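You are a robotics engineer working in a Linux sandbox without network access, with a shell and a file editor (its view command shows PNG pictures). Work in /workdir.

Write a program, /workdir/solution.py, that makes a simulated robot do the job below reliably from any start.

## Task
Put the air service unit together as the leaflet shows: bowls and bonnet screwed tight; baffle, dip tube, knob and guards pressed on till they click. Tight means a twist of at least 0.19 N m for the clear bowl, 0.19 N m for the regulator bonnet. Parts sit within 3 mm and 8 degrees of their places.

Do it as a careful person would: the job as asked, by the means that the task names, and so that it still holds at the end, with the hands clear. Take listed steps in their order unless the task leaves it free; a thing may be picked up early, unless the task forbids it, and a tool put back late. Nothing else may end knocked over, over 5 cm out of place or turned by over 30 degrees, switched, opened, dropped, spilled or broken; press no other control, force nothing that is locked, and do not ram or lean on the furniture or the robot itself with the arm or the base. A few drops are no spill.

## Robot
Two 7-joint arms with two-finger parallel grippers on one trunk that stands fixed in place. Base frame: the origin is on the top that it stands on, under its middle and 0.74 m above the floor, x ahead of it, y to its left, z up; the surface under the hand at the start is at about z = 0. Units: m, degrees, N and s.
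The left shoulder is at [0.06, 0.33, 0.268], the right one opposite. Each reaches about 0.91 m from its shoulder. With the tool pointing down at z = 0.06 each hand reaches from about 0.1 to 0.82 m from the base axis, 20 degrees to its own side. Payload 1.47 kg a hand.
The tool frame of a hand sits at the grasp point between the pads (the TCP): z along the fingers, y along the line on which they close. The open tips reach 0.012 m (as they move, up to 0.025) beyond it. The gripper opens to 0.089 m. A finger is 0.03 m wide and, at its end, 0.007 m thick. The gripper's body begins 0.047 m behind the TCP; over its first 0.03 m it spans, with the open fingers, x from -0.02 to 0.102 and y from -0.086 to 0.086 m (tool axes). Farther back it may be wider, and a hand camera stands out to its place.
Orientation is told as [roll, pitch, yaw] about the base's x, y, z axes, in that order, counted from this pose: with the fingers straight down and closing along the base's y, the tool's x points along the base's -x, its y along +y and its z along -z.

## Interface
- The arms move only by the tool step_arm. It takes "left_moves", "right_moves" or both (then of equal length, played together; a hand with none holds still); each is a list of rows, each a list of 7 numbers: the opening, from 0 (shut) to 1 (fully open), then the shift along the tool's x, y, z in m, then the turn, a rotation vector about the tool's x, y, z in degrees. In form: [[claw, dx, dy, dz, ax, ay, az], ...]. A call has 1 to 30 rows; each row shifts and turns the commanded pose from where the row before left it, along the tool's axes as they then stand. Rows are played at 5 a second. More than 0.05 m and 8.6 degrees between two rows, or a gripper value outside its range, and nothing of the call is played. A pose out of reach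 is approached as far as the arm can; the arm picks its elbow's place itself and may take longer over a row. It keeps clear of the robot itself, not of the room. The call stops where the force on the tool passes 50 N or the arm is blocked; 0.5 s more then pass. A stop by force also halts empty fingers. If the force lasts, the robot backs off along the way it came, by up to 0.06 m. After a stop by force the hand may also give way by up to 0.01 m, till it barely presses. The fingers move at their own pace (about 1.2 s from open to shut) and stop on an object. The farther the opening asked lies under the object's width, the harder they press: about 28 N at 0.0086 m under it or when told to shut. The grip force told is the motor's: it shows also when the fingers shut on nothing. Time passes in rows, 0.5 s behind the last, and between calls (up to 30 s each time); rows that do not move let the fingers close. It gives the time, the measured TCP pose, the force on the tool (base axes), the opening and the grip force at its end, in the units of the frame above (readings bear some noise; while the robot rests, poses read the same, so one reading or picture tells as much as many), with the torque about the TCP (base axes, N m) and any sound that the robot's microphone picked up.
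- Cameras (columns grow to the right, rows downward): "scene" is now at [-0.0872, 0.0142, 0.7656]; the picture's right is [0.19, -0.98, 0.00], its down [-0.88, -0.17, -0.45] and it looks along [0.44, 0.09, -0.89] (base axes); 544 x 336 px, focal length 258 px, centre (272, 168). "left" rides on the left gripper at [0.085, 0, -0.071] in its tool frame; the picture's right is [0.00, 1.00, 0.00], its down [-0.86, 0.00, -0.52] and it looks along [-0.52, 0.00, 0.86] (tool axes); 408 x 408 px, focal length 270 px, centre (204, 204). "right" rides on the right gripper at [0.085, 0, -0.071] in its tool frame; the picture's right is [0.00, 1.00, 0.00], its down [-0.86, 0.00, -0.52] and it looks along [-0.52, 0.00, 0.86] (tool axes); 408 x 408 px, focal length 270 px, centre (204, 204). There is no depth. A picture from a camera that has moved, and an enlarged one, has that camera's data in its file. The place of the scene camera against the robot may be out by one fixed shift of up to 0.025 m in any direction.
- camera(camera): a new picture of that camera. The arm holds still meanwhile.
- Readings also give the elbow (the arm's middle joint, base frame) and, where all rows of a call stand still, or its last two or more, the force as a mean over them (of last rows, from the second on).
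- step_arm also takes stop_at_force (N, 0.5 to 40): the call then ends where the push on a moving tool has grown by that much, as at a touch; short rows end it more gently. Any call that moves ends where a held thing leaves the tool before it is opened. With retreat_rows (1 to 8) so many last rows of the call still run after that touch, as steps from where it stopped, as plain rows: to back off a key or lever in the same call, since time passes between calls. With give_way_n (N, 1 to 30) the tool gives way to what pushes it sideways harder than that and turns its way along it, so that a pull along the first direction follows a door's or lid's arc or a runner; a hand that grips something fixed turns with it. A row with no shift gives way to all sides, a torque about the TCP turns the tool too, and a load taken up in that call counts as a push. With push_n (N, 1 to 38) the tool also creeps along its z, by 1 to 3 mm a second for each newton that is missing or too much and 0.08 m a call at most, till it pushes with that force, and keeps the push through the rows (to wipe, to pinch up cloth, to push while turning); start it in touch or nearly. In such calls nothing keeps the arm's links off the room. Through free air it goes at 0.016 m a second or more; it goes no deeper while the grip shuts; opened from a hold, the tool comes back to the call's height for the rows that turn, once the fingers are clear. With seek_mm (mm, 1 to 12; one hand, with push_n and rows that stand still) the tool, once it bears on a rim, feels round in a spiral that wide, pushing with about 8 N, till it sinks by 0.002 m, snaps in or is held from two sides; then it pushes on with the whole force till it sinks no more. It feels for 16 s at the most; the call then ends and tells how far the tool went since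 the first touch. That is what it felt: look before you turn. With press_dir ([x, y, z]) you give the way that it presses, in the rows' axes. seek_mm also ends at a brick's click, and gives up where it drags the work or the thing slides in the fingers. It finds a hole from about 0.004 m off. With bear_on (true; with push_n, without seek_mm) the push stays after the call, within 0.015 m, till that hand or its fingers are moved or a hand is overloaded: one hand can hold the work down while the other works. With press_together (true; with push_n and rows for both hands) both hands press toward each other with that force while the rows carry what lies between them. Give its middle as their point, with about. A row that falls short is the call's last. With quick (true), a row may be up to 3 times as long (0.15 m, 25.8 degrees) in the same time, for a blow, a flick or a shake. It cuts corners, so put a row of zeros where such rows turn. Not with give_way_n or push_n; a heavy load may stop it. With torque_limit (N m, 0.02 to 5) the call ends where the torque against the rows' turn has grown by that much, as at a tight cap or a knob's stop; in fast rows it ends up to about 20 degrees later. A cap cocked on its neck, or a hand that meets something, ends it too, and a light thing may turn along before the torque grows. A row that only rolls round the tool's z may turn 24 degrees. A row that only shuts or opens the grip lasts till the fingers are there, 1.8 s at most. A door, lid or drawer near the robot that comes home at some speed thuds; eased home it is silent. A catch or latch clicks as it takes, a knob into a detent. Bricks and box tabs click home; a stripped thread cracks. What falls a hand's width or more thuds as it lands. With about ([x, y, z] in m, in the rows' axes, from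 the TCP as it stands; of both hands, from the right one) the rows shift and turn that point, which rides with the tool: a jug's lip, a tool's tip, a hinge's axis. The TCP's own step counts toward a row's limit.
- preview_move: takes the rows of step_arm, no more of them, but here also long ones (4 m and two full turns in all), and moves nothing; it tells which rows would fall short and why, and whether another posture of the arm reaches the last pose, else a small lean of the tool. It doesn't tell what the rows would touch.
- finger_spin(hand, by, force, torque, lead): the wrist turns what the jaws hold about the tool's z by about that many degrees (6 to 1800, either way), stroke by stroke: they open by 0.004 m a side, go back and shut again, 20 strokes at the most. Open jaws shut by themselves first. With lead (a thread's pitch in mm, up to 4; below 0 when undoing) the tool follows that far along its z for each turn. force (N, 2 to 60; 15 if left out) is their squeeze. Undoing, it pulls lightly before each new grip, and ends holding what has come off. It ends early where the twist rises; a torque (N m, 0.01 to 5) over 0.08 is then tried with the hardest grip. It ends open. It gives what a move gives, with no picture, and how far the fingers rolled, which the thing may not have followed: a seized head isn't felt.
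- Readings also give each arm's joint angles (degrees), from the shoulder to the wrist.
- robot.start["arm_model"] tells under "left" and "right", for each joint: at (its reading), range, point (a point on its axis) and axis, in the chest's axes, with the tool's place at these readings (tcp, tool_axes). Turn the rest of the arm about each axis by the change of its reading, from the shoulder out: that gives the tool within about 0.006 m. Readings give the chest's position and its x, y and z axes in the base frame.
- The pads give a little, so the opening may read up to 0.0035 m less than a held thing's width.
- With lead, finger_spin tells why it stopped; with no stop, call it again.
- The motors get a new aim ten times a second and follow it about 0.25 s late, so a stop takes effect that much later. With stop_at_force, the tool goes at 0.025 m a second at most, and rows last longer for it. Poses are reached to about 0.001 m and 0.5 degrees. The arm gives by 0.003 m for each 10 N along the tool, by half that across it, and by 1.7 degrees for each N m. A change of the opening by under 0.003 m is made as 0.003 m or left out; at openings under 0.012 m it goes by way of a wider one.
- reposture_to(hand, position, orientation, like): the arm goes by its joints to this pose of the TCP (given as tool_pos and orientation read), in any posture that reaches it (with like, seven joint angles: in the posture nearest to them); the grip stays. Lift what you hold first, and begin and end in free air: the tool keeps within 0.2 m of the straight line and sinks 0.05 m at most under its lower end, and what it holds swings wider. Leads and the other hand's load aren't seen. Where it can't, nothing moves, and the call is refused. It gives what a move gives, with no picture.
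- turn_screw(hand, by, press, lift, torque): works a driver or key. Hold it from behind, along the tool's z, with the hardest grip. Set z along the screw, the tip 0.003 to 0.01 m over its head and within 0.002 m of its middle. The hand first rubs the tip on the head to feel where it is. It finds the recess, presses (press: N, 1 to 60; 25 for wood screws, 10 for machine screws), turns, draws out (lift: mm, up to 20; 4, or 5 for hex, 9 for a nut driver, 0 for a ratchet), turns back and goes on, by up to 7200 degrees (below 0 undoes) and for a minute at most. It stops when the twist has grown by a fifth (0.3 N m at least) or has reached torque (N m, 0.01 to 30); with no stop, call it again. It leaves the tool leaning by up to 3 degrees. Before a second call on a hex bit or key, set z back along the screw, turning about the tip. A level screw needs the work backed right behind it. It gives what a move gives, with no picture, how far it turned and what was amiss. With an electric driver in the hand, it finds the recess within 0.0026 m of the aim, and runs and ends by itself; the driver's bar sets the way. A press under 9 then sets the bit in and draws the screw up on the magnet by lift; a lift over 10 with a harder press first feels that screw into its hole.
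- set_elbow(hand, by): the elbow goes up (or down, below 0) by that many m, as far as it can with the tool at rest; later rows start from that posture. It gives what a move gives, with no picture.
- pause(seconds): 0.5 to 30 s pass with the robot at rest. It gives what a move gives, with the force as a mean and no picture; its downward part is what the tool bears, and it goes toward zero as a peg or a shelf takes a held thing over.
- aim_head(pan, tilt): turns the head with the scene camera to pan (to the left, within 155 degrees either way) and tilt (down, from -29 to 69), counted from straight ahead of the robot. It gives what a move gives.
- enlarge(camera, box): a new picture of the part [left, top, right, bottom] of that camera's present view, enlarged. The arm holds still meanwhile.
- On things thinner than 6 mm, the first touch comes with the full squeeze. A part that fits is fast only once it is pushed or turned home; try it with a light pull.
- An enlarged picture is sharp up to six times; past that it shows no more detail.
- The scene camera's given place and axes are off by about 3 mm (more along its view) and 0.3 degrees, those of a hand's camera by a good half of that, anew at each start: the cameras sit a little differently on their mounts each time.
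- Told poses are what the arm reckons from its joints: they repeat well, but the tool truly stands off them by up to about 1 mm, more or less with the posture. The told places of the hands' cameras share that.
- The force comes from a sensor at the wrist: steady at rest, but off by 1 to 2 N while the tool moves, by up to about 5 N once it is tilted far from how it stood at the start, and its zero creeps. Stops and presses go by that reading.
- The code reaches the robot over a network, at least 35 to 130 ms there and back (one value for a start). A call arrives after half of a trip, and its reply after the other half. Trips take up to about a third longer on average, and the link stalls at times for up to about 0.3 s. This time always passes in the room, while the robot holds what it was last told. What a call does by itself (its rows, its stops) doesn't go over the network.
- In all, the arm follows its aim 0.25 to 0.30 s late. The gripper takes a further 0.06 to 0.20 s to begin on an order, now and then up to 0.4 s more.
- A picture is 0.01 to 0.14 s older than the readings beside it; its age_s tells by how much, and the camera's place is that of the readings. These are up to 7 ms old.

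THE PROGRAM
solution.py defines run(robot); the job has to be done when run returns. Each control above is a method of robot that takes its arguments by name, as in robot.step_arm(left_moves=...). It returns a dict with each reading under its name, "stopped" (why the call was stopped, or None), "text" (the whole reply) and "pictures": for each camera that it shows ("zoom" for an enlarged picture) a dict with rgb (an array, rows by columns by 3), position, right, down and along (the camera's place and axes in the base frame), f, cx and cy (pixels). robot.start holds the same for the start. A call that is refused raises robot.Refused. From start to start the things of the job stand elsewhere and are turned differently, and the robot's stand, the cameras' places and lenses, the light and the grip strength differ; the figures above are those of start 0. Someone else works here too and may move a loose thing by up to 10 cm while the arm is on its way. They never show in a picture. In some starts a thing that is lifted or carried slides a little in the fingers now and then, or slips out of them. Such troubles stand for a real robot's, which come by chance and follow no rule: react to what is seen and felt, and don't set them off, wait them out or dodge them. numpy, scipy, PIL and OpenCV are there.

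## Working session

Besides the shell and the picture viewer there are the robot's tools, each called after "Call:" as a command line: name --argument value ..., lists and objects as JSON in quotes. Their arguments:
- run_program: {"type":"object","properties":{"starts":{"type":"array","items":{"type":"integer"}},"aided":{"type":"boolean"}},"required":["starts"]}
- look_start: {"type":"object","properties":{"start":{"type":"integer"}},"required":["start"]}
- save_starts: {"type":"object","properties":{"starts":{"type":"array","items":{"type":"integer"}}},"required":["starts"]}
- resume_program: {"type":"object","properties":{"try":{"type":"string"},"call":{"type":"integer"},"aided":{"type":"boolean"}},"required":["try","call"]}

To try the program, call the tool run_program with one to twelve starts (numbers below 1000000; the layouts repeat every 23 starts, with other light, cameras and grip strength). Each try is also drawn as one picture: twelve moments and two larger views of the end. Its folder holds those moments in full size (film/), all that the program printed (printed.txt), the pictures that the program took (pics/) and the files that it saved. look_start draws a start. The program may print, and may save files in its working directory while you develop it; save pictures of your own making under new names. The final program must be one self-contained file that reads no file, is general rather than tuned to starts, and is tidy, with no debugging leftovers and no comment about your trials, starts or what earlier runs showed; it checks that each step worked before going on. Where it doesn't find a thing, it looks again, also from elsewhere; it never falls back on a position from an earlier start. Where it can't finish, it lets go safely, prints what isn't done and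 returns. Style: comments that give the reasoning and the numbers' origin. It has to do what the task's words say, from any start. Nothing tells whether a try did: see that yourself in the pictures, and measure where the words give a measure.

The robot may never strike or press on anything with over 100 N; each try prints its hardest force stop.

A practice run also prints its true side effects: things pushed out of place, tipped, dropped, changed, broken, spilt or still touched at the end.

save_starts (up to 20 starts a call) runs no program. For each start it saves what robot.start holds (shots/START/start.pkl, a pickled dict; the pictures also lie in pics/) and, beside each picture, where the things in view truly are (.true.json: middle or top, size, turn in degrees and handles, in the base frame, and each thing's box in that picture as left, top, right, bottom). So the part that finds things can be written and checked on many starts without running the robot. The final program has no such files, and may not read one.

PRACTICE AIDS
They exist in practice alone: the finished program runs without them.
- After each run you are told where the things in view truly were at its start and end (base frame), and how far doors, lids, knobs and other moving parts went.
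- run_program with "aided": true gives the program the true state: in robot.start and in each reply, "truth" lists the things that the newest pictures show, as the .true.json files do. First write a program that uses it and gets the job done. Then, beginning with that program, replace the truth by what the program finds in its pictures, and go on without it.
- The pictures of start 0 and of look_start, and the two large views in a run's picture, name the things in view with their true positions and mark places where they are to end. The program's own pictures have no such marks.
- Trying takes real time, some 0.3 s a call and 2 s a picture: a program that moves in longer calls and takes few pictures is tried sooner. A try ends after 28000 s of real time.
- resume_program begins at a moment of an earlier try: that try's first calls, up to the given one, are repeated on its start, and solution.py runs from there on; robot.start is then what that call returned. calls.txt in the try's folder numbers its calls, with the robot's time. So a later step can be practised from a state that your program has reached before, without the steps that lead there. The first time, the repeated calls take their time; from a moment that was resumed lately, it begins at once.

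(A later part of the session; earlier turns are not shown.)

```bash
cd /workdir && cat src/55_seeing.py src/60_setup.py src/65_bench.py
```

```text
# ---------------------------------------------------------------- telling the parts apart

def grown(mask, pixels):
    size = 2 * max(1, round(pixels)) + 1
    return cv2.dilate(mask.astype(np.uint8), cv2.getStructuringElement(cv2.MORPH_ELLIPSE, (size, size))) > 0


def open_mat(picture, hand):
    """The pixels in which bare mat would show, were it not for the loose parts."""
    room, (width, height) = hand.room, picture.size
    pixels = np.stack(np.meshgrid(np.arange(width), np.arange(height)), -1) + 0.5
    ground = room.local(picture.ground(pixels))[..., :2]
    on_mat = ((ground > room.mat[0] + 0.015) & (ground < room.mat[1] - 0.015)).all(-1)
    clouds = [solid.points() for solid in room.fixed_solids() + hand.robot_solids()]
    for centre, radius in zip(*(np.concatenate(both) for both in zip(hand.body(), hand.other.body()))):
        if norm(centre - picture.eye) > radius + 0.03:
            clouds.append(centre + 1.1 * radius * circle(centre - picture.eye, 12))
    clouds += hand.in_the_way() + hand.other.in_the_way()
    return on_mat & ~grown(picture.patch(clouds), 0.003 / picture.grain(flat(picture.eye)))


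def off_colour(picture, free):
    """The pixels whose hue is not the mat's, holes filled. Shadows keep the hue, and even a clear
    bowl greys it by 0.08; light and lens shade it slowly, which a quadratic takes up."""
    hue = np.log(picture.smooth + 12) @ [[-1, -1], [0, 2], [1, -1]]
    v, u = np.mgrid[-1:1:free.shape[0] * 1j, -1:1:free.shape[1] * 1j]
    terms = np.stack([1 + 0 * u, u, v, u * u, u * v, v * v], -1)
    if free.sum() < 500:
        return np.zeros_like(free)
    off = np.linalg.norm(hue - np.median(hue[free], 0), axis=2)
    for _ in range(3):
        mat = free & (off <= max(0.03, np.percentile(off[free], 55)))
        known = terms[mat][::7]
        fit = np.linalg.solve(known.T @ known + np.diag([0, 1, 1, 9, 9, 9]), known.T @ hue[mat][::7])
        off = np.linalg.norm(hue - terms @ fit, axis=2)
    return binary_fill_holes(free & (off > 0.025 + 2 * np.median(off[mat])))


def colour_masks(picture, mat):
    """The pixels that are red, warm (orange to yellow), green, blue, or dark beside the mat."""
    hue, saturation, value = cv2.split(cv2.cvtColor(picture.smooth, cv2.COLOR_RGB2HSV))
    tint = np.digitize(hue, [12, 75, 175, 290]) % 4
    tinted = (saturation > np.where(tint == 3, 0.5, 0.22)) & (value > 45)   # the mat itself is a pale blue
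    masks = {name: tinted & (tint == k) for k, name in enumerate(("red", "warm", "green", "blue"))}
    return masks | dict(dark=~tinted & (value < 0.55 * np.median(value[mat])))


def overlap(picture, blob, free, shape, base, axis, above):
    """How well a part in this pose covers the blob and nothing else; also its silhouette."""
    silhouette = picture.silhouette(shape, base, axis, above)
    shown = silhouette & free
    if shown.sum() < 0.5 * silhouette.sum():
        return 0.0, shown
    return (shown & blob).sum() / max((shown | blob).sum(), 1), shown


def best_poses(picture, blob, free, shape, tilt, above):
    """The pose at this tilt in which the shape covers the blob best, and the best that points
    the other way: overlap, base, axis."""
    small = picture.shrunk(3)
    blob, free = blob[1::3, 1::3], free[1::3, 1::3]
    middle, along = np.argwhere(blob).mean(0)[::-1] + 0.5, (above + shape.height) / 2

    def pose(yaw):
        axis = turn(Z, yaw) @ turn(Y, tilt) @ Z
        level = shape.lift(axis) + axis[2] * along
        base = small.ground(middle, level) - axis * along
        for _ in range(2):
            _, shown = overlap(small, blob, free, shape, base, axis, above)
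            if shown.any():
                base = base + small.ground(middle, level) - small.ground(np.argwhere(shown).mean(0)[::-1] + 0.5, level)
        return overlap(small, blob, free, shape, base, axis, above)[0], base, axis

    if tilt % 180 == 0:
        return [pose(0)]
    yaws = sorted(range(0, 360, 15), key=lambda yaw: -pose(yaw)[0])
    other = next(yaw for yaw in yaws if 100 < abs(yaw - yaws[0]) < 260)
    return [max((pose(yaw + off) for off in (-7, -3.5, 0, 3.5, 7)), key=lambda found: found[0]) for yaw in (yaws[0], other)]


def on_table(axis):
    """The ways in which a resting part's pose can be out."""
    return shifts([X, Y], 0.004) + (turns([Z], 6) if abs(axis[2]) < 0.99 else [])


def wrong_end(picture, shape, base, axis):
    """Whether the end that a cap turns to the camera belies this pose: its top has no edges on it,
    and its hollow foot has. The bar for an edge is set by the grain of the picture."""
    top = np.dot(picture.eye - base, axis) > shape.height / 2
    middle = base + top * shape.height * axis
    if angle(picture.eye - middle, axis if top else -axis) > 68:
        return False
    xx, _, yy = picture.slopes()
    face = picture.patch([middle + 0.8 * shape.radius * circle(axis, 24)])
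    return face.any() and top == (((xx + yy)[face] > max(9, 16 * np.median(xx + yy))).mean() > 0.03)


def recognise(picture, blob, free, mat, kinds, screens):
    """The kinds and resting poses that could explain a blob, best first: (merit, kind, base, axis).
    An outline often fits more than one pose, so those that parts are put out in get a lead."""
    colours = colour_masks(picture, mat)
    shares, warm = {name: mask[blob].mean() for name, mask in colours.items()}, colours["warm"] & blob
    poses = [(*pose, kind, tilt, above) for kind in kinds if kind.likeness(shares) > 0.2 for tilt in kind.rests
             for above in {0, 0 if tilt else kind.clear}
             for pose in best_poses(picture, blob, free, kind.shape, tilt, above)[:1 if kind.reversible else 2]]
    merits = []
    for cover, base, axis, kind, tilt, above in sorted(poses, key=lambda pose: -pose[0])[:8]:
        if cover > 0.5:
            base, axis, share = fit_shape([picture], kind.shape, base, axis, on_table(axis), screens, widths=(10, 7, 5, 3, 2))
            cover = overlap(picture, blob, free, kind.shape, base, axis, above)[0]
            merit = (2 * cover + share + kind.likeness(shares)) / 4 - (0.06 if tilt and kind.shape.height < 0.05 else 0)
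            if kind.brass:
                # Seen end on, a bowl's outline is the same either way round, but its drain shows.
                brass = grown(picture.silhouette(kind.shape, base, axis, kind.brass), 0.004 / picture.grain(base))
                merit -= 0.15 * (1 - min(1, (warm & brass).sum() * picture.grain(base) ** 2 / 25e-6))
            if kind.cap and wrong_end(picture, kind.shape, base, axis):
                merit -= 0.15
            merits.append((merit, kind, base, axis))
    return sorted(merits, key=lambda merit: -merit[0])


def close_up(hand, middle, radius):
    return hand.look(middle + radius * circle(middle - hand.view().eye, 8))


def in_sight(hand, part, base, axis):
    """Whether nothing stands between the hand's camera and a part."""
    return hand.view().visible(spaced(base, base + axis * part.shape.height, 3), hand.room.solids(part)).all()


def measure(hand, part):
    """A resting part's pose by an enlarged picture, or None if its outline isn't within 6 mm."""
    picture = close_up(hand, part.middle(), 0.012 + 0.55 * part.shape.diagonal)
    yaws = (0,) if abs(part.axis[2]) > 0.99 else (-4, 0, 4)
    base, axis = search_shape(picture, part.shape, part.base, part.axis, 0.006, yaws)
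    screens = hand.fingers() + hand.room.solids(part)
    base, axis, share = fit_shape([picture], part.shape, base, axis, on_table(axis), screens, widths=(8, 6, 4, 3, 2))
    log("measure", part.kind.name, (base - part.base) * 1000, angle(axis, part.axis), share, base * 1000)
    return (base, axis) if share > 0.4 else None


def in_view(picture, part, free):
    """Whether most of the part shows, and not at so flat an angle that it merges with others."""
    silhouette = part.silhouette(picture)
    return (picture.inside(picture.pixels(part.shape.surface(part.base, part.axis))).all()
            and (silhouette & free).sum() > 0.6 * silhouette.sum() and angle(picture.eye - part.middle(), Z) < 55)


def seems_in_place(picture, part, marks, free):
    """Whether the part's outline is filled and has mat round it."""
    grain, silhouette = picture.grain(part.middle()), part.silhouette(picture)
    shown = part.silhouette(picture, part.kind.clear if part.axis[2] > 0.99 else 0) & free
    slack = 0.003 / grain + 1
    halo = grown(silhouette, slack + 0.004 / grain) & ~grown(silhouette, slack) & free
    return marks[shown].sum() >= 0.6 * shown.sum() and marks[halo].sum() <= 0.35 * halo.sum()


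def blobs(mask):
    count, labels = cv2.connectedComponents(mask.astype(np.uint8))
    return [labels == k for k in range(1, count)]


def known_patch(picture, parts):
    mask = np.zeros(picture.size[::-1], bool)
    for part in parts:
        mask |= grown(part.silhouette(picture), 0.003 / picture.grain(part.middle()) + 1)
    return mask


def look_round(hand):
    """Bring the places of the loose parts up to date with what this hand's camera shows, and tell
    whether any has changed."""
    room, picture = hand.room, hand.look()
    free = open_mat(picture, hand)
    marks = off_colour(picture, free)
    places, seen = [part.base for part in room.parts], [part for part in room.loose() if in_view(picture, part, free)]
    for part in seen:
        if not seems_in_place(picture, part, marks, free) and measure(hand, part) is None:
            log("not in place", part.kind.name, part.base)
            part.lose()
    for blob in blobs(marks & ~known_patch(picture, room.loose())):
        spots = picture.ground(np.argwhere(blob)[:, ::-1] + 0.5, 0.01)
        centre = spots.mean(0)
        radius = np.linalg.norm(spots - centre, axis=1).max()
        # It may be a part that is missing or, near the hand, one that was moved here from out of sight.
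        candidates = [part for part in room.parts if part.base is None]
        if norm(flat(centre - hand.pose[0])) < 0.12:
            candidates += [part for part in room.loose() if part not in seen and norm(part.middle() - centre) < 0.14]
        # The smallest part covers 170 square mm.
        if candidates and blob.sum() * picture.grain(centre) ** 2 > 60e-6 and radius < 0.1:
            for _, kind, base, axis in identify(hand, centre, radius, 0.72)[:1]:
                for part in [part for part in candidates if part.kind is kind][:1]:
                    part.base, part.axis = base, axis
    return any(part.base is not place for part, place in zip(room.parts, places))


def identify(hand, centre, radius, least, skip=None):
    """Take a closer look at a blob: what it could be, if anything fits with the least merit."""
    picture = close_up(hand, centre, 0.012 + 1.4 * radius)
    free = open_mat(picture, hand)
    marks = off_colour(picture, free)
    mat = free & ~marks
    free &= ~known_patch(picture, hand.room.loose(skip))
    near = picture.patch([centre + radius * circle(Z, 12)])
    blob = max(blobs(marks & free), key=lambda blob: (blob & near).sum(), default=None)
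    if blob is not None and blob.sum() > 200 and mat.any():
        kinds = list(dict.fromkeys(part.kind for part in hand.room.parts))
        guesses = recognise(picture, blob, free, mat, kinds, hand.fingers())
        # A piece of a big part can pass for a small one, so a blob that is cut off has to fit better.
        rim = grown(np.pad(blob, 2), 2) & ~np.pad(blob, 2)
        cut = 1 - np.pad(free, 2)[rim].mean()
        log("identify" if skip is None else "second look", centre, radius, cut, *[x for m, k, b, a in guesses[:1] for x in (m, k.name, b, a)])
        keep_blob(picture, blob, free, mat, hand)
        if guesses and guesses[0][0] > least + 0.4 * cut:
            return guesses
    return []


def second_look(hand, part):
    """Whether a picture from close by agrees on what a part is and which way it points; it takes
    a clearly better fit to overrule what was known."""
    guesses = identify(hand, part.middle(), part.shape.diagonal / 2, 0.8, part)
    for merit, kind, _, axis in guesses:
        off = angle(axis, part.axis)
        if kind is part.kind and (off < 30 or kind.reversible and off > 150) and merit > guesses[0][0] - 0.03:
            return True
    for _, kind, base, axis in guesses[:1]:
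        part.lose()
        if kind is part.kind:
            part.base, part.axis = base, axis
    return not guesses


class GripMarks:
    """The edges that a held part shows across the hand camera's picture. Light and background
    change as it is carried, but the edges keep their pixels unless it moves in the fingers."""

    def __init__(self, hand):
        kind, (base, axis) = hand.part.kind, hand.held()
        middle = base + axis * kind.shape.height / 2
        self.box = hand.view().box_round(middle + (0.012 + 0.55 * kind.shape.diagonal) * circle(middle - hand.view().eye, 8))
        picture = hand.look(box=self.box)
        self.grain = picture.grain(middle)
        # Through a clear part the background shows, so only its brass counts.
        mask = grown(picture.silhouette(kind.shape, base, axis, kind.brass if kind.clear else 0), 3)
        between = np.abs(np.arange(picture.size[0]) - picture.pixels(middle)[0]) < 0.4 * hand.gap / self.grain
        mask &= between | ~picture.patch([finger.points() for finger in hand.fingers()])
        xx, xy, yy = picture.slopes()
        slots = np.round(np.arctan2(2 * xy, xx - yy) * 6 / np.pi).astype(int) % 12
        crest = (yy > 9) & (yy >= np.roll(yy, 1, 0)) & (yy > np.roll(yy, -1, 0))
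        self.rows, self.columns = np.nonzero(mask & crest & (np.abs(slots - 6) <= 3))
        self.slots = slots[self.rows, self.columns]
        self.full = self.found(picture, np.zeros(1, int))[0]
        keep(picture, hand.part, hand)

    def found(self, picture, shifts_down):
        rows = np.clip(self.rows + shifts_down[:, None], 0, picture.size[1] - 1)
        return np.array(picture.edge_maps())[self.slots, rows, self.columns].sum(1)

    def moved(self, hand):
        """Whether most of the edges are gone, or are found better 1.5 to 8 mm up or down."""
        picture, reach = hand.look(box=self.box), int(0.008 / self.grain)
        offsets = np.arange(-reach, reach + 1)
        found, away = self.found(picture, offsets) / max(self.full, 1), np.abs(offsets) * self.grain
        here, elsewhere = found[away < 0.5 * MM + self.grain / 2].max(), found[away > 1.5 * MM].max()
        log("in hand", hand.part.kind.name, len(self.rows), here, elsewhere, offsets[found.argmax()] * self.grain * 1000, hand.gap * 1000, true_in_hand(hand))
        keep(picture, hand.part, hand)
        return len(self.rows) > 30 and here < max(0.4, elsewhere - 0.08)


# ---------------------------------------------------------------- finding the unit

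def guess_unit(picture):
    """Lay the picture flat on the level of the unit's top and match that top (three pale blocks
    with bright bosses, dark joints between them). Returns the match, the origin and the axes."""
    pitch = 0.002
    points = np.stack(np.broadcast_arrays(np.arange(0.05, 0.75, pitch)[:, None], np.arange(-0.6, 0.6, pitch), BLOCK_TOP), -1)
    grey = np.log(picture.colours(picture.pixels(points)).mean(2) + 20)
    offsets = np.stack(np.broadcast_arrays(np.arange(-45, 46)[:, None], np.arange(-70, 71), 0), -1) * pitch
    matches = []
    for yaw in range(-32, 33, 4):
        x, y, _ = np.abs(offsets @ turn(Z, yaw)).transpose(2, 0, 1)
        pattern = np.where((y > 0.034) & (y < 0.055), -1.5, 0.0)
        pattern[np.hypot(x, np.minimum(y, np.abs(y - STATION_Y["filter"]))) < 0.015] = 0.3
        mask = ((x < 0.024) & (y < 0.118)).astype(np.float32)
        match = cv2.matchTemplate(grey, pattern.astype(np.float32), cv2.TM_CCOEFF_NORMED, mask=mask)
        match[~np.isfinite(match) | (match > 1)] = 0
        row, column = np.unravel_index(match.argmax(), match.shape)
        matches.append((match[row, column], flat(points[row + 45, column + 70]), turn(Z, yaw)))
    return max(matches, key=lambda match: match[0])


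def fit_unit(room, picture, reach):
    """Where the picture puts the unit, within `reach` of the room's idea: origin, axes, share of edges."""
    top = room.rim_centre("regulator")
    pitch = 3 * picture.grain(top)
    plate = polygon_edges(room.place(PLATE * [[1, 1, 1], [1, -1, 1], [-1, -1, 1], [-1, 1, 1], [1, 1, 1]]), 2 * pitch)
    edges = np.vstack([np.hstack(plate)[picture.visible(plate[0], room.unit_solids()[1:])]]
                      + [np.hstack(room.rim_edges(name, pitch)) for name in STATION_Y])
    edges = edges[picture.visible(edges[:, :3], [])]
    maps, tries = picture.edge_maps(), []
    for yaw in (-3, -1.5, 0, 1.5, 3):
        turned = turn(Z, yaw)
        arms, tangents = (edges[:, :3] - top) @ turned.T, edges[:, 3:] @ turned.T
        shift, merit = picture.best_shift(maps, top + arms, tangents, int(reach / picture.grain(top)))
        tries.append((merit, picture.ground(picture.pixels(top) + shift, top[2]), turned, arms, tangents))
    _, found, turned, arms, tangents = max(tries, key=lambda t: t[0])
    freedoms = shifts([X, Y], 0.005) + shifts([unit(top - picture.eye)], 0.01) + turns([Z], 2)
    shift, rotation, share = fit_edges([picture], lambda _, s, r: (found + s + arms @ r.T, tangents @ r.T),
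                                       found, freedoms, widths=(8, 6, 4, 3, 2, 2))
    return found + shift + room.origin - top, rotation @ turned @ room.axes, share


def fit_leaflet(room, picture):
    """Where the leaflet stands, in the unit's axes: the middle of its lower edge, its turn, and how
    much paler than the blue mat it is there, just inside that edge and the foot of its sides."""
    def border(margin):
        half = LEAFLET_HALF_WIDTH + margin
        sides = [spaced((0, y, 0.01), (0, y, 0.1), 10) for y in (-half, half)]
        return np.vstack([spaced((0, -0.2, -margin), (0, 0.2, -margin), 20), *sides]) @ turn(Y, LEAFLET_LEAN).T

    places, tries = np.mgrid[0.1:0.25:0.003, -0.2:0.2:0.003, 0:1].reshape(3, -1).T, []
    for yaw in np.arange(-12, 13, 1.5):
        inside, outside = (np.log(picture.colours(picture.pixels(room.place(places[:, None] + border(margin) @ turn(Z, yaw).T))) + 12)
                           for margin in (-0.004, 0.004))
        paler = np.minimum(inside - outside, 0.5)[..., 0].mean(1)
        tries.append((places[paler.argmax()], turn(Z, yaw), paler.max()))
    return max(tries, key=lambda t: t[2])


def sight_station(room, name, picture):
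    """The pixel at which the middle of a station's rim shows, or None."""
    centre = room.rim_centre(name)
    points, tangents = room.rim_edges(name, 3 * picture.grain(centre))
    shift, _ = picture.best_shift(picture.edge_maps(), points, tangents, int(0.008 / picture.grain(centre)))
    start = picture.ground(picture.pixels(centre) + shift, centre[2]) - centre
    shift, _, share = fit_edges([picture], lambda _, s, r: (points + start + s, tangents), centre,
                                shifts([X, Y, Z], 0.005), widths=(8, 6, 4, 3, 2))
    return picture.pixels(centre + start + shift) if share > 0.5 else None


def adjust_camera(room, sightings):
    """Find together a hand camera's mounting error and the unit's place, from sightings of the
    stations. The priors are the told accuracy (2 mm, 0.2 degrees) and a table at z = 0."""
    sigma = np.array([0.002] * 3 + [math.radians(0.2)] * 3 + [0.03, 0.03, 0.0007, 3])
    origin, axes = flat(room.origin), room.axes

    def misses(state):
        fix, shift, (yaw,) = np.split(state * sigma, [6, 9])
        room.origin, room.axes = origin + shift, turn(Z, yaw) @ axes
        found = []
        for name, picture, pixel in sightings:
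            picture.mount(fix)
            centre = room.rim_centre(name)
            found += list((picture.pixels(centre) - pixel) * picture.grain(centre) / (0.25 * MM))
        return np.concatenate([found, state])

    state = least_squares(misses, np.zeros(10)).x
    return (state * sigma)[:6], np.abs(misses(state)[:-10]).max() * 0.25 * MM


class Bench:
    """The robot at its bench: finds the unit, sets the cameras right and parks the hands."""

    def __init__(self, robot):
        self.link = Link(robot)
        self.hands = left, right = Hand(self.link, "left"), Hand(self.link, "right")
        left.other, right.other = right, left
        self.room = None

    def find_unit(self):
        picture = Picture(self.link.reply["pictures"]["scene"])
        for pan, tilt in ((None, None), (0, 60), (25, 55), (-25, 55)):
            if pan is not None:
                self.link.call("aim_head", pan=pan, tilt=tilt)
                picture = self.link.picture("scene")
            match, origin, axes = guess_unit(picture)
            room = Room(origin, axes)
            box = picture.box_round(room.box((-0.06, -0.175, 0), (0.06, 0.175, 0.08)).points())
            room.origin, room.axes, share = fit_unit(room, self.link.picture("scene", box=box), 0.02)
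            *room.leaflet, contrast = fit_leaflet(room, picture)
            log("unit", match, room.origin, axes[0], share, room.leaflet[0], room.leaflet[1][0], contrast)
            if match > 0.5 and share > 0.45 and contrast > 0.15:
                room.origin = flat(room.origin)   # a height found here is the head camera's own error
                self.room = self.hands[0].room = self.hands[1].room = room
                return
        raise Trouble("the unit and its leaflet are not to be seen")

    def park(self, hand):
        """Hold the hand high at its own end of the bench, looking down on it."""
        if hand.parked is None:
            side = -hand.chain.mirror
            y = np.clip(self.room.origin[1] + side * 0.36, -0.5, 0.5)
            spots = [(x, y - side * inward, 0.40) for inward in (0, 0.05, 0.1) for x in (0.36, 0.44)]
            hand.go(np.array(spots), [leaning(0, 0)] * len(spots), costs=0.15 * np.arange(len(spots)))
            # The upper arm bulges to one side of the shoulder. With the hand farther out it stands
            # upright, and the first and third joints can turn that bulge any way.
            aside = hand.options([hand.aim[0] + [0.12, 0, 0.06]], [hand.aim[1]], swings=(-150, -100, -50, 50, 100, 150))
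            hand.parked, hand.stows = hand.posture, [hand.posture] + [posture for _, _, posture in aside]
        elif np.abs(hand.posture - hand.parked).max() > 4:
            hand.travel(hand.parked)

    def calibrate(self, hand):
        """Sight the stations from all sides and from several heights. The sides are counted from
        the arm's bearing, which keeps the last joint off its ends."""
        room, bearing = self.room, unit(flat(self.room.origin - hand.chain.points[0]))
        self.park(hand.other)
        for _ in range(2):
            sightings = []
            for above, yaw, height in (("regulator", 135, 0.25), ("filter", 90, 0.18), ("oiler", 45, 0.15),
                                       ("regulator", -45, 0.16), ("filter", -90, 0.22), ("oiler", -135, 0.18)):
                facings = [frame(-Z, turn(Z, yaw * hand.chain.mirror + off) @ bearing) for off in (0, 25, -25)]
                hand.go([room.station(above) + height * Z] * 3, facings, costs=(0, 0.5, 0.5), swings=(0, -25, 25))
                self.link.call("pause", seconds=0.5)   # the arm settles by some tenths of a millimetre
                if not sightings:
                    origin, room.axes, _ = fit_unit(room, hand.look(room.unit_solids()[0].points()), 0.035)
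                    room.origin = flat(origin)
                for name in STATION_Y:
                    round_rim = room.rim_centre(name) + 0.028 * circle(Z, 12)
                    if hand.view().visible(round_rim, hand.fingers()).all():
                        picture = hand.look(round_rim)
                        sightings.append((name, picture, sight_station(room, name, picture)))
            sightings = [sighting for sighting in sightings if sighting[2] is not None]
            if len(sightings) >= 6:
                hand.fix, worst = adjust_camera(room, sightings)
                log("calibrate", hand.side, len(sightings), hand.fix[:3] * 1000, np.degrees(hand.fix[3:]), room.origin * 1000, room.axes[0], worst * 1000)
                if worst < 2 * MM:
                    hand.stations = {name: room.station(name) for name in STATION_Y}
                    return
        raise Trouble(f"the {hand.side} camera can't make out the unit")
```

```bash
cd /workdir && cat src/70_plan.py
```

```text
# ---------------------------------------------------------------- planning grips

MARGIN = 0.014   # the fingers come down this much wider than what they are to take
NARROW = 0.008   # or this much, in a tight spot
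LEANS = range(-45, 76, 15)   # of the hand; with its camera low it can lean less
YAWS = range(0, 360, 15)
ROLLS = (0, -8, 8, -16, 16, -24, 24)


def cheapest(options):
    return sorted(options, key=lambda option: option.cost)


def slanted(degrees):
    """In the tool's axes, the direction that leans that far from the wrist toward the camera."""
    return np.array([math.sin(math.radians(degrees)), 0, -math.cos(math.radians(degrees))])


@dataclass
class Grip:
    """A part's foot and axis in the tool's axes, the width between the pads, and how sure it is."""
    base: np.ndarray
    axis: np.ndarray
    gap: float
    cost: float = 0.0

    def tool_at(self, base, axes):
        return base - axes @ self.base


def upright_grip(kind):
    gap = 2 * kind.shape.widest(kind.hold, kind.shape.height)
    return Grip((tip_reach(gap) + kind.hold) * Z, -Z, gap)


@cache
def pad_places(kind, slant):
    """Grips with the part's axis at this slant, surest first. The pads have to bear on a good
    length of the widest thing between them, also when they land 1.5 mm off."""
    shape, axis, error = kind.shape, slanted(slant), 1.5 * MM
    levels = np.arange(0.5 * MM, shape.height, MM)
    radii, across = shape.radius_at(levels), np.linspace(-1, 1, 9)
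    spine = levels[:, None] * axis
    section = (spine[:, None] + (radii[:, None] * across)[..., None] * slanted(slant + 90)).reshape(-1, 3)
    thickness = (radii[:, None] * np.sqrt(1 - across ** 2)).ravel()
    low, high = spine.min(0) - 0.012, spine.max(0) + 0.03
    grips = []
    for x in np.arange(low[0], high[0] - 0.016, 2 * MM):
        for z in np.arange(low[2], high[2], MM):
            half = thickness[(np.abs(section[:, 0] - x) < 0.015 + error) & (section[:, 2] < z + error)].max(initial=0)
            borne = ((radii > half - 0.3 * MM) & (np.abs(spine[:, 0] - x) < 0.015 - error)
                     & (spine[:, 2] < z - error) & (spine[:, 2] > z - 0.03))
            if borne.sum() >= 5:
                centre = spine[borne].mean(0)
                cost = (6 / borne.sum() + abs(centre[0] - x) * 20 + norm(centre - shape.bulk * axis) * 10
                        + max(0, 0.010 - (z - centre[2])) * 40)
                grips.append(Grip(np.array([-x, 0, tip_reach(2 * half) - z]), axis, round(2 * half, 4), cost))
    return cheapest(grips)


@cache
def floor_balls(gap):
    """The gripper's balls, grown by what they are to keep off the table: 1 mm for the fingers,
    9 mm for the rest."""
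    balls = gripper_balls(gap)
    balls[:, 3] += np.where(balls[:, 2] < -0.04, 0.009, 0.001)
    return balls


def lowest(gap, ups):
    """How far under the TCP the gripper needs room, if these directions of the tool point up."""
    return (floor_balls(gap)[:, 3] - ups @ floor_balls(gap)[:, :3].T).max(-1)


def comes_off(kind, grip, gap, rise):
    """Whether the hand, opened this far, can make this move (in its axes) without touching the part."""
    balls = gripper_balls(gap)
    way = balls[:, :3] + np.linspace(0, 1, 10)[:, None, None] * rise
    return (distance_to(kind.shape.solids(grip.base, grip.axis), way) - balls[:, 3]).min() > 0.3 * (gap - grip.gap)


@cache
def find_grips(kind, slant, leans, tight):
    """Grips at this slant that keep off the table at each of the hand's leans, and from which the
    open hand can rise: the surest, at least 15 mm apart, and for a tight spot also those that
    hold the part farthest out toward each edge of the pads."""
    def free(grip):
        return all(comes_off(kind, grip, grip.gap + MARGIN, HOVER * slanted(lean)) for lean in leans)

    ups = np.array([slanted(lean) for lean in leans])
    lifts = np.array([kind.shape.lift(turn(Y, slant - lean) @ Z) for lean in leans])
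    places = [grip for grip in pad_places(kind, slant) if (lifts - ups @ grip.base > lowest(grip.gap, ups)).all()]
    found = []
    for grip in places:
        if (not found or grip.cost < found[0].cost + 0.7) and all(abs((grip.base - other.base) @ grip.axis) > 0.015 for other in found):
            found += [grip] * free(grip)
    for gap in {grip.gap for grip in found} if tight else ():
        for side in (-90, -45, 135, 180, -135, 90):
            outward = sorted((grip for grip in places if grip.gap == gap), key=lambda grip: grip.cost - 400 * grip.base @ slanted(side))
            grip = next(filter(free, outward))
            found += [grip] * all(norm(grip.base - other.base) > 0.002 for other in found)
    return found


@dataclass
class Pick:
    """One way to take a part that lies at `end` (foot and axis): the hand, opened to `gap`, comes
    to `posture` and goes down by `rise`, while the other one waits at `stow`. If `lean_down` is
    not None, the part is to be put down again at that lean."""
    cost: float
    part: Part
    end: tuple
    hand: Hand
    grip: Grip
    gap: float
    lean: float
    axes: np.ndarray
    rise: np.ndarray
    posture: np.ndarray
    stow: np.ndarray
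    lean_down: float = None

    def position(self):
        return self.grip.tool_at(self.end[0], self.axes)


class Planner:
    """Finds how to get a part into the upright grip. One that lies, or that can't be reached from
    straight above, is first taken with a leaning hand and stood on a free spot."""

    def __init__(self, room, hands):
        self.room, self.hands = room, hands
        self.failures = []   # the picks that went wrong

    def failed(self, position, axes):
        """How many picks much like this one have gone wrong: within 30 mm and some 25 degrees."""
        return sum(norm(position - pick.position()) < 0.03 and norm(axes - pick.axes) < 0.6 for pick in self.failures)

    def picks(self, part, base, axis, grip, lean, tight):
        """The best way for each hand to take the part in this pose, with this grip and lean. In a
        tight spot the fingers open less, and may come in slantwise or rolled round a lying part."""
        gap, solids = grip.gap + (NARROW if tight else MARGIN), self.room.solids(part)
        if abs(axis[2]) > 0.99:
            axes = np.array([leaning(lean, yaw) for yaw in YAWS])
        else:
            toward_camera = (leaning(lean, 0) @ grip.axis)[0] > 0
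            facing = leaning(lean, math.degrees(math.atan2(axis[1], axis[0])) + (0 if toward_camera else 180))
            axes = np.array([turn(axis, roll) @ facing for roll in ROLLS[:None if tight else 1]])
        rises = np.tile(HOVER * Z, (len(axes), 1))
        if tight:
            slantwise = [HOVER * unit(Z - facing[:, 2]) for facing in axes]
            axes, rises = np.vstack([axes, axes]), np.vstack([rises, slantwise])
            fits = grip.tool_at(base, axes)[:, 2] > np.maximum(lowest(gap, axes[:, 2]), lowest(grip.gap, axes[:, 2])) - 0.5 * MM
            free = cache(lambda rise: comes_off(part.kind, grip, gap, np.array(rise)))
            fits &= [free(tuple((rise @ facing).round(4))) for rise, facing in zip(rises, axes)]
            axes, rises = axes[fits], rises[fits]
        positions, found = grip.tool_at(base, axes), []
        for hand in self.hands if len(axes) else ():
            # It counts against a pick if something would stand between the camera and the part.
            sight = np.linspace(positions + axes @ hand.camera[0], base + axis * part.shape.height / 2, 20)
            blind = distance_to(solids, sight).min(0) < 0.008
            options = [Pick(cost + grip.cost + blind[k] + self.failed(positions[k], axes[k]), part, (base, axis), hand,
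                            grip, gap, lean, axes[k], rises[k], posture, stow)
                       for cost, k, posture, stow in hand.approaches(positions, axes, gripper_balls(gap), solids, rises, tight)]
            found += cheapest(options)[:1]
        return found

    def changes(self, part, base, axis, tilts, tight=False):
        """Ways to take the part from this pose such that it can be put down at one of the tilts."""
        kind, found = part.kind, []
        ends = [(base, axis)]
        if kind.reversible and abs(axis[2]) < 0.99:
            ends.append((base + kind.shape.height * axis, -axis))
        for base, axis in ends:
            now = round(angle(axis, Z))
            for lean in LEANS:
                for slant in {lean + now, lean - now}:
                    for lean_down in {(slant + sign * tilt + 180) % 360 - 180 for tilt in tilts for sign in (1, -1)}:
                        for grip in find_grips(kind, slant, (lean, lean_down), tight) if -50 < lean_down < 80 else []:
                            for pick in self.picks(part, base, axis, grip, lean, tight):
                                pick.cost += (lean ** 2 + lean_down ** 2) / 6000
                                pick.lean_down = lean_down
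                                found.append(pick)
        return cheapest(found)

    def free_spots(self, part, near, count=14):
        """Spots on the mat with room round them, near a point and spread out."""
        (front, right), (back, left) = self.room.mat
        spots = self.room.place(np.mgrid[front + 0.2:back - 0.1:0.02, right + 0.1:left - 0.1:0.02, 0:1].reshape(3, -1).T)
        columns = spots[:, None] + np.array([0.005, 0.05, 0.1])[:, None] * Z
        feet = [Rod(flat(hand.chain.points[0]), hand.chain.points[1], 0.15) for hand in self.hands]
        space = distance_to(self.room.solids(part) + self.hands[0].robot_solids() + feet, columns, 0.11).min(1)
        cost = np.linalg.norm(spots - flat(near), axis=1) * 3 + (0.11 - space) * 25 + 99 * (space < part.shape.radius + 0.02)
        chosen = []
        for k in np.argsort(cost):
            if len(chosen) < count and cost[k] < 99 and all(norm(spots[k] - spots[other]) > 0.07 for other in chosen):
                chosen.append(k)
        return spots[chosen], cost[chosen]

    def put_down(self, part, hand, grip, lean, near, hover=HOVER):
        """Ways to put the part down at this lean so that it can be taken further from there, best
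        first: the tool's position, axes and posture `hover` above the spot."""
        spots, costs = self.free_spots(part, near)
        axes = np.array([leaning(lean, yaw) for yaw in YAWS[::2]] * len(spots))
        spots, costs = (np.repeat(values, len(YAWS[::2]), 0) for values in (spots, costs))
        directions = axes @ grip.axis
        bases = spots + part.shape.lift(directions[0]) * Z - directions * [1, 1, 0] * part.shape.height / 2
        positions = bases - axes @ grip.base
        held = part.shape.surface(grip.base, grip.axis, 10).reshape(-1, 3)
        balls = np.vstack([gripper_balls(grip.gap + MARGIN), np.hstack([held, np.full((len(held), 1), 0.012)])])
        ways = hand.approaches(positions, axes, balls, self.room.solids(part), hover * Z)
        ways.sort(key=lambda way: way[0] + costs[way[1]])
        onward, found = {}, {}
        for cost, k, posture, _ in ways:
            pose = (*spots[k], *directions[k].round(2))
            # Onward picks are slow to find, so a few will do; a good one that leans costs about 1.
            enough = found and (len(onward) > 10 or min(found.values())[0] < cost + costs[k] + 1)
            if pose not in onward and not enough and len(onward) < 40:
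                onward[pose] = self.onward(part, bases[k], directions[k])
            if onward.get(pose) and k not in found:
                found[k] = cost + costs[k] + onward[pose][0].cost, k, posture
        return [(positions[k] + hover * Z, axes[k], posture) for _, k, posture in sorted(found.values())]

    def onward(self, part, base, axis):
        """The picks that bring a part in this pose nearer to the upright grip."""
        now = angle(axis, Z)
        if now < 20:
            return cheapest(self.picks(part, base, Z, upright_grip(part.kind), 0, False))
        return self.changes(part, base, axis, [0] if now < 160 else [tilt for tilt in part.kind.rests if 0 < tilt < 180])

    def carries(self, parts, tight):
        """The picks that just take one of these parts to a better spot."""
        return [pick for part in parts for pick in self.changes(part, part.base, part.axis, [round(angle(part.axis, Z))], tight)]

    def candidates(self, parts):
        """Lists of picks for these like parts, from the plainest to the last resort. Where picks
        have gone wrong three times, the part had better be moved."""
        yield [pick for part in parts for pick in self.onward(part, part.base, part.axis)
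               if sum(norm(failure.end[0] - part.base) < 0.02 for failure in self.failures) < 3]
        yield [pick for pick in self.carries(parts, False) if not self.failed(pick.position(), pick.axes)]
        yield self.carries(parts, True)
        yield self.carries([other for other in self.room.loose() if other not in parts
                            and any(norm(other.middle() - part.middle()) < 0.09 for part in parts)], True)

    def plan(self, parts):
        """The best pick among these like parts."""
        for picks in self.candidates(parts):
            for pick in sorted(picks, key=lambda pick: pick.cost + (pick.lean_down is not None))[:6]:
                if pick.lean_down is None or self.put_down(pick.part, pick.hand, pick.grip, pick.lean_down, pick.end[0]):
                    return pick
        for part in parts:
            part.lose()   # it may have been misjudged
        raise Trouble(f"no way to take the {parts[0].kind.name}")
```

```bash
cd /workdir && cat src/80_handling.py src/90_job.py
```

```text
# ---------------------------------------------------------------- handling parts

SQUEEZE = 0.009   # an opening this far under a part's width gives the full grip


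class Handler(Bench):
    """Finds parts, takes them and puts them down."""

    def __init__(self, robot):
        super().__init__(robot)
        self.planner = None

    def set_up(self, kinds):
        self.find_unit()
        self.room.parts = [Part(kind) for kind in kinds]
        self.planner = Planner(self.room, self.hands)
        for hand in sorted(self.hands, key=lambda hand: hand.chain.mirror * self.room.origin[1]):
            self.calibrate(hand)
        for hand in self.hands:
            self.park(hand)

    # -- finding

    def look_down_on(self, spot, yaw):
        for hand in sorted(self.hands, key=lambda hand: norm(hand.chain.points[0] - spot)):
            offs = np.array([0, 30, -30, 60, -60, 90, -90] * 2)
            axes = np.array([leaning(lean, yaw + off) for lean, off in zip([25] * 7 + [0] * 7, offs)])
            positions = spot - axes @ (hand.camera[0] + 0.4 * hand.camera[1][:, 2])
            try:
                self.park(hand.other)
                hand.go(positions, axes, costs=np.abs(offs) / 90 + np.repeat([0, 0.3], 7), gap=FULL_GAP)
                hand.open(FULL_GAP)
                look_round(hand)
                return
            except Trouble:
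                continue

    def search(self, missing):
        """Look over the mat, from more and more places, till `missing()` lists no part."""
        for part in missing():
            if part.base is None and part.last_seen is not None:
                self.look_down_on(flat(part.last_seen), 0)
        for hand in self.hands:
            if missing():
                self.park(hand)
                hand.open(FULL_GAP)
                look_round(hand)
        spots = [(0.1, -0.38), (0.1, 0.38), (0.1, 0), (-0.15, 0), (-0.2, -0.2), (-0.2, 0.2), (-0.2, -0.47), (-0.2, 0.47)]
        for yaw in (0, 90, -90):
            for x, y in spots:
                if missing():
                    self.look_down_on(self.room.place([x, y, 0]), yaw)

    def survey(self, wanted):
        """Account for every part. One that stays hidden is given up until its turn comes: its
        neighbour may be gone by then."""
        def missing():
            return [part for part in self.room.parts if part.base is None
                    and (not part.given_up or part.kind is wanted and not self.room.at_hand(wanted))]

        self.search(missing)
        for part in missing():
            part.given_up = True
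        if not self.room.at_hand(wanted):
            raise Trouble(f"the {wanted.name} is not to be found")

    # -- taking and putting down

    def take(self, pick):
        part, hand, grip, axes, up = pick.part, pick.hand, pick.grip, pick.axes, unit(pick.rise)
        if pick.stow is not hand.other.parked:
            self.park(hand)
            hand.other.parked = pick.stow
        self.park(hand.other)
        hand.open(pick.gap)
        part.base, part.axis = pick.end
        hand.travel(pick.posture, (pick.position() + pick.rise, axes))
        if look_round(hand) or not second_look(hand, part):
            raise Surprise
        with hand.dipping(up):
            try:
                for rise in (0.035, 0):
                    pose = measure(hand, part) if in_sight(hand, part, part.base, part.axis) else (part.base, part.axis)
                    if pose is None:
                        raise Surprise
                    part.base, part.axis = pose
                    if abs(part.axis[2]) < 0.99:
                        axes = swing(flat(axes @ grip.axis), flat(part.axis)) @ axes
                    if not hand.feel(grip.tool_at(part.base, axes) + rise * up, axes):
                        raise Trouble(f"the hand was held up on its way to the {part.kind.name}")
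                hand.open(grip.gap - SQUEEZE)
                log("gripped", part.kind.name, hand.gap * 1000, grip.gap * 1000, hand.reading("grip_force"), (hand.pose[0] - hand.aim[0]) * 1000, hand.reading("force"))
                if not -0.005 < hand.gap - grip.gap < 0.002:
                    raise Trouble(f"the fingers did not close on the {part.kind.name} as they should")
            except Trouble:
                part.lose()
                hand.open(pick.gap)
                raise
            position, axes = hand.pose
            part.grip, part.marks = Grip((part.base - position) @ axes * [1, 0, 1], grip.axis, grip.gap), None
            hand.part, hand.pick, part.hand = part, pick, hand
            self.check_grip(hand)
        self.check_grip(hand)

    def check_grip(self, hand):
        """Whether the part still sits in the fingers as it was taken. One that has slid is to be put
        down as it lay and taken anew, which is surer than going by an estimate of how it sits now."""
        part = hand.part
        if in_sight(hand, part, *hand.held()):
            if part.marks is None:
                part.marks = GripMarks(hand)
            elif part.marks.moved(hand):
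                hand.still(5)   # time for the fingers to close, should they be empty
                part.slid, hand.pick.lean_down = True, hand.pick.lean
                log("slid", part.kind.name)
        hand.check_hold()
        return not part.slid

    def let_go(self, hand):
        part = hand.part
        part.base, part.axis = hand.held()
        hand.open(part.grip.gap + MARGIN)
        hand.part = part.hand = None

    def put_down(self, hand):
        """Set the held part on a free spot, feeling for the mat. One that has slid may hang lower
        by up to its length, and may topple when it is let go."""
        part = hand.part
        extra = part.shape.height * part.slid
        hand.travel_to_any(self.planner.put_down(part, hand, part.grip, hand.pick.lean_down, hand.pose[0], HOVER + extra / 2))
        if look_round(hand):
            raise Surprise
        if not self.check_grip(hand) and not extra:
            return
        position = hand.aim[0] - (HOVER + extra / 2) * Z
        with hand.dipping():
            if not hand.feel(position + (0.015 + extra) * Z) and not part.slid:
                part.slid = True
                raise Trouble(f"the {part.kind.name} met something before the mat")
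            hand.feel(position - 0.006 * Z, step=0.002)
            log("put down", part.kind.name, (hand.pose[0] - position) * 1000, hand.reading("force"), true_in_hand(hand))
            hand.check_hold()
            self.let_go(hand)
        tilt = math.radians(min(part.kind.rests, key=lambda rest: abs(rest - angle(part.axis, Z))))
        part.axis = unit(flat(part.axis) + 1e-9 * X) * math.sin(tilt) + Z * math.cos(tilt)
        part.base = flat(part.base) + part.shape.lift(part.axis) * Z
        if part.slid:
            part.lose()

    def fetch(self, kind):
        """Get a part of this kind to hang upright from a hand; returns the hand."""
        for _ in range(10):
            hand = next((hand for hand in self.hands if hand.part), None)
            if hand and hand.pick.lean_down is None:
                return hand
            if hand:
                self.put_down(hand)
                continue
            self.survey(kind)
            pick = self.planner.plan(self.room.at_hand(kind))
            log("plan", pick.part.kind.name, pick.hand.side, pick.cost, pick.lean, pick.lean_down, pick.grip.base * 1000, pick.grip.gap * 1000, pick.gap * 1000, pick.rise, pick.posture, pick.stow)
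            try:
                self.take(pick)
            except Trouble as trouble:
                self.planner.failures += [pick] * (not isinstance(trouble, Surprise))
                raise
        raise Trouble(f"the {kind.name} won't stand up")

    def take_stock(self):
        """After trouble: a hand that has lost its part opens, and the part counts as missing."""
        for hand in self.hands:
            if hand.part:
                hand.still(5)
                if not hand.holds():
                    hand.part.lose()
                    hand.open(FULL_GAP)


# ---------------------------------------------------------------- the job

@dataclass
class Step:
    kind: Kind
    station: str
    seat: float      # height of the part's foot when it is home, in mm
    how: str = "set"
    rest: float = 0  # how far above its seat the hand can set it down, in mm


# The leaflet's order. The seats follow from the heights of the bosses and of the parts below.
STEPS = [Step(RING, "filter", 66), Step(ELEMENT, "filter", 76), Step(BAFFLE, "filter", 110, "press", 2),
         Step(DIP_TUBE, "oiler", 66, "press", 1.5),
         Step(POPPET_SPRING, "regulator", 56, rest=20), Step(POPPET, "regulator", 71), Step(DIAPHRAGM, "regulator", 82),
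         Step(MAIN_SPRING, "regulator", 87), Step(BUTTON, "regulator", 117), Step(BONNET, "regulator", 72, "screw", 6),
         Step(KNOB, "regulator", 134, "press", 2),
         Step(BOWL, "filter", 56, "screw", 6), Step(BOWL, "oiler", 56, "screw", 6),
         Step(GUARD, "filter", 56, "press", 1.5), Step(GUARD, "oiler", 56, "press", 1.5)]

PITCH = 2        # mm; the threads are three turns long
TIGHT = 0.3      # N m; half as much again as the 0.19 that is asked for
ATTEMPTS = 20    # at each step


class Fitter(Handler):
    """Puts the parts on the unit."""

    def top_of(self, station):
        """The height of the highest thing on a station."""
        centre = self.room.station(station)
        return max([STATION_SHAPES[station].height] + [part.base[2] + part.shape.height for part in self.room.parts
                                                       if part.fitted and norm(flat(part.base - centre)) < 0.02])

    def seat(self, hand, step, above=0.0):
        """Each hand goes by where it saw the stations itself, which takes out its own errors."""
        return hand.stations[step.station] + (step.seat + above) * MM * Z

    def come_over(self, hand, step):
        """Bring the hand to where it would hold the part 30 mm over all that is on its station."""
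        grip, rest = hand.part.grip if hand.part else upright_grip(step.kind), self.seat(hand, step, step.rest)
        rise = (self.top_of(step.station) - rest[2] + 0.03) * Z
        axes = np.array([leaning(0, yaw) for yaw in YAWS])
        positions = grip.tool_at(rest, axes)
        beside = [solid for solid in self.room.solids() if norm(flat(solid.centre - rest)) > 0.02 and solid.reach < 0.1 or solid.reach > 0.2]
        ways = hand.approaches(positions, axes, gripper_balls(grip.gap + 0.008), beside, rise)
        hand.travel_to_any([(positions[k] + rise, axes[k], posture) for _, k, posture, _ in ways])

    def lower(self, hand, step):
        """Lower the held part onto its station; tells whether it got down. The fits are close, so
        it often stops on a chamfer: a light push that gives way sideways takes it in."""
        position = hand.part.grip.tool_at(self.seat(hand, step, step.rest), hand.aim[1])

        def left_to_go():
            return hand.pose[0][2] - position[2] if hand.holds() else 0

        hand.feel(hand.aim[0] - 0.015 * Z)
        hand.feel(position - 0.004 * Z, step=0.002)
        log("lowered", step.kind.name, (hand.pose[0] - position) * 1000, hand.reading("force"), hand.reading("moment"))
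        before = math.inf
        while 0.0025 < left_to_go() < before - 0.001:
            before = left_to_go()
            if before > 0.015:
                hand.push(8, 3, give_way_n=2)
                hand.feel(flat(hand.aim[0]) + (position[2] - 0.004) * Z, step=0.002)
            if left_to_go() > 0.0025:
                hand.push(8, 8, give_way_n=2)
            log("eased", (hand.pose[0] - position) * 1000, hand.reading("force"), hand.reading("orientation"))
        if left_to_go() > 0.0025:
            hand.push(8, 5, seek_mm=3)
            log("sought", (hand.pose[0] - position) * 1000, hand.reading("force"), hand.reading("orientation"))
        return left_to_go() < 0.0025

    def seen_on_station(self, hand, step, above):
        """Whether the part's outline shows that far above its seat, give or take 3 mm."""
        seat, shape, boss = self.seat(hand, step, above), step.kind.shape, self.room.station("regulator")
        picture = close_up(hand, seat + shape.height / 2 * Z, 0.012 + 0.55 * shape.diagonal)
        screens = hand.fingers() + [Tube(boss, boss + RIMS["regulator"][0] * Z, 0.02, 0.008)]
        base, _, share = fit_shape([picture], shape, seat, Z, shifts([X, Y], 0.001) + shifts([Z], 0.002), screens,
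                                   widths=(10, 7, 5, 3, 2))
        log("sits", step.kind.name, (base - seat) * 1000, share, true_at(step, seat))
        keep_seat(picture, step, seat, hand)  #DEV
        return share > 0.3 and abs(base[2] - seat[2]) < 0.003

    def check_station(self, hand, step, above):
        """Look at the station, and from two more sides if need be."""
        for _ in range(3):
            if self.seen_on_station(hand, step, above):
                return True
            facings = [turn(Z, yaw) @ hand.aim[1] for yaw in (120, -120, 70, -70)]
            hand.go([hand.aim[0]] * len(facings), facings, costs=(0, 0.3, 0.6, 0.6))
        return False

    def place(self, step):
        """Fetch the part and leave it on its station; returns the hand."""
        hand = self.fetch(step.kind)
        part = hand.part
        self.come_over(hand, step)
        if not self.check_grip(hand):
            raise Trouble(f"the {step.kind.name} has slid in the fingers")
        save_state(self)
        with hand.dipping():
            if not self.lower(hand, step):
                part.slid, hand.pick.lean_down = True, 0
                raise Trouble(f"the {step.kind.name} does not go down")
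            felt = hand.holds()
            self.let_go(hand)
        part.base, part.axis, part.fitted = self.room.station(step.station) + step.seat * MM * Z, Z, True
        hand.open(FULL_GAP)
        if not self.check_station(hand, step, step.rest if step.how != "set" else 0):
            # It may have come off. If it isn't on the mat either, what the fingers felt decides.
            seat = part.base
            part.lose()
            self.search(lambda: [part] * (part.base is None))
            if part.base is not None or not felt:
                raise Trouble(f"the {step.kind.name} did not stay on the unit")
            part.base, part.axis, part.fitted = seat, Z, True
        return hand

    def press(self, hand, step, since):
        """Press the part home with the fingertips, harder and harder till it clicks. The pads'
        friction would not do for that. A guard is reached on either side of its bowl."""
        gap = 2 * BOWL.shape.radius + 0.001 if step.kind is GUARD else 0
        home = self.seat(hand, step) + (step.kind.shape.height + tip_reach(gap)) * Z
        wide = gap and gap + MARGIN
        hand.open(wide)
        hand.feel(home + 0.008 * Z)
        hand.open(gap)
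        hand.feel(home - 0.005 * Z, step=0.002)
        log("touch", (hand.pose[0] - home) * 1000, hand.gap)
        for force in (14, 18, 22, 26, 30, 34, 38, 38):
            if not self.link.clicked(since) and -0.003 < hand.pose[0][2] - home[2] < 0.009:
                hand.push(force, 8, give_way_n=6 if gap else 3)
                log("press", force, (hand.pose[0] - home) * 1000, hand.reading("force"), hand.reading("orientation"), hand.gap)
        hand.open(wide)   # pads that rub on the bowl would wedge as they rise
        if not self.link.clicked(since):
            raise Trouble(f"the {step.kind.name} did not click")

    def spin(self, hand, degrees, **how):
        reply = self.link.call("finger_spin", hand=hand.side, by=degrees, lead=math.copysign(PITCH, degrees), force=20, **how)
        hand.aim, hand.opening = (hand.pose[0], frame(-Z, hand.pose[1][:, 0])), hand.gap
        log("spun", reply["fingers rolled"], hand.pose[0] * 1000, hand.reading("orientation"))
        return abs(reply["fingers rolled"]), "torque" in (reply["stopped"] or "")

    def screw(self, hand, step):
        """Turn the part down till the twist reaches TIGHT. If it does so well before the thread's
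        three turns are made, the part is cocked and is backed off."""
        grip = upright_grip(step.kind)
        hand.open(grip.gap + MARGIN)
        if not hand.feel(grip.tool_at(self.seat(hand, step, step.rest), hand.aim[1])):
            raise Trouble(f"the fingers can't get round the {step.kind.name}")
        rolled, tight = 0, False
        for _ in range(6):
            if not tight and rolled < 5 * 360:
                more, tight = self.spin(hand, 1440, torque=TIGHT)
                rolled += more
        if tight and rolled < 2.4 * 360:
            self.spin(hand, -rolled - 180, torque=2 * TIGHT)
            hand.open(grip.gap + MARGIN)
            raise Trouble(f"the {step.kind.name} jammed in its thread")
        if not tight:
            raise Trouble(f"the {step.kind.name} did not take its thread")

    def complete(self, step):
        hand, since = None, len(self.link.sounds)
        for attempt in range(ATTEMPTS):
            save_state(self)
            try:
                hand = hand or self.place(step)
                if step.how != "set":
                    if attempt or norm(flat(hand.aim[0] - self.seat(hand, step))) > 0.01:
                        self.come_over(hand, step)
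                    with hand.dipping():
                        if step.how == "press":
                            self.press(hand, step, since)
                        else:
                            self.screw(hand, step)
                    hand.open(FULL_GAP)
                    self.seen_on_station(hand, step, 0)
                return
            except Trouble as trouble:
                print(f"{step.kind.name}: {trouble}")
                self.take_stock()
        raise Trouble(f"gave up on the {step.kind.name}")


def run(robot):
    fitter = Fitter(robot)
    fitter.set_up([step.kind for step in STEPS])
    for step in STEPS:
        fitter.complete(step)
    for hand in fitter.hands:
        fitter.park(hand)
```

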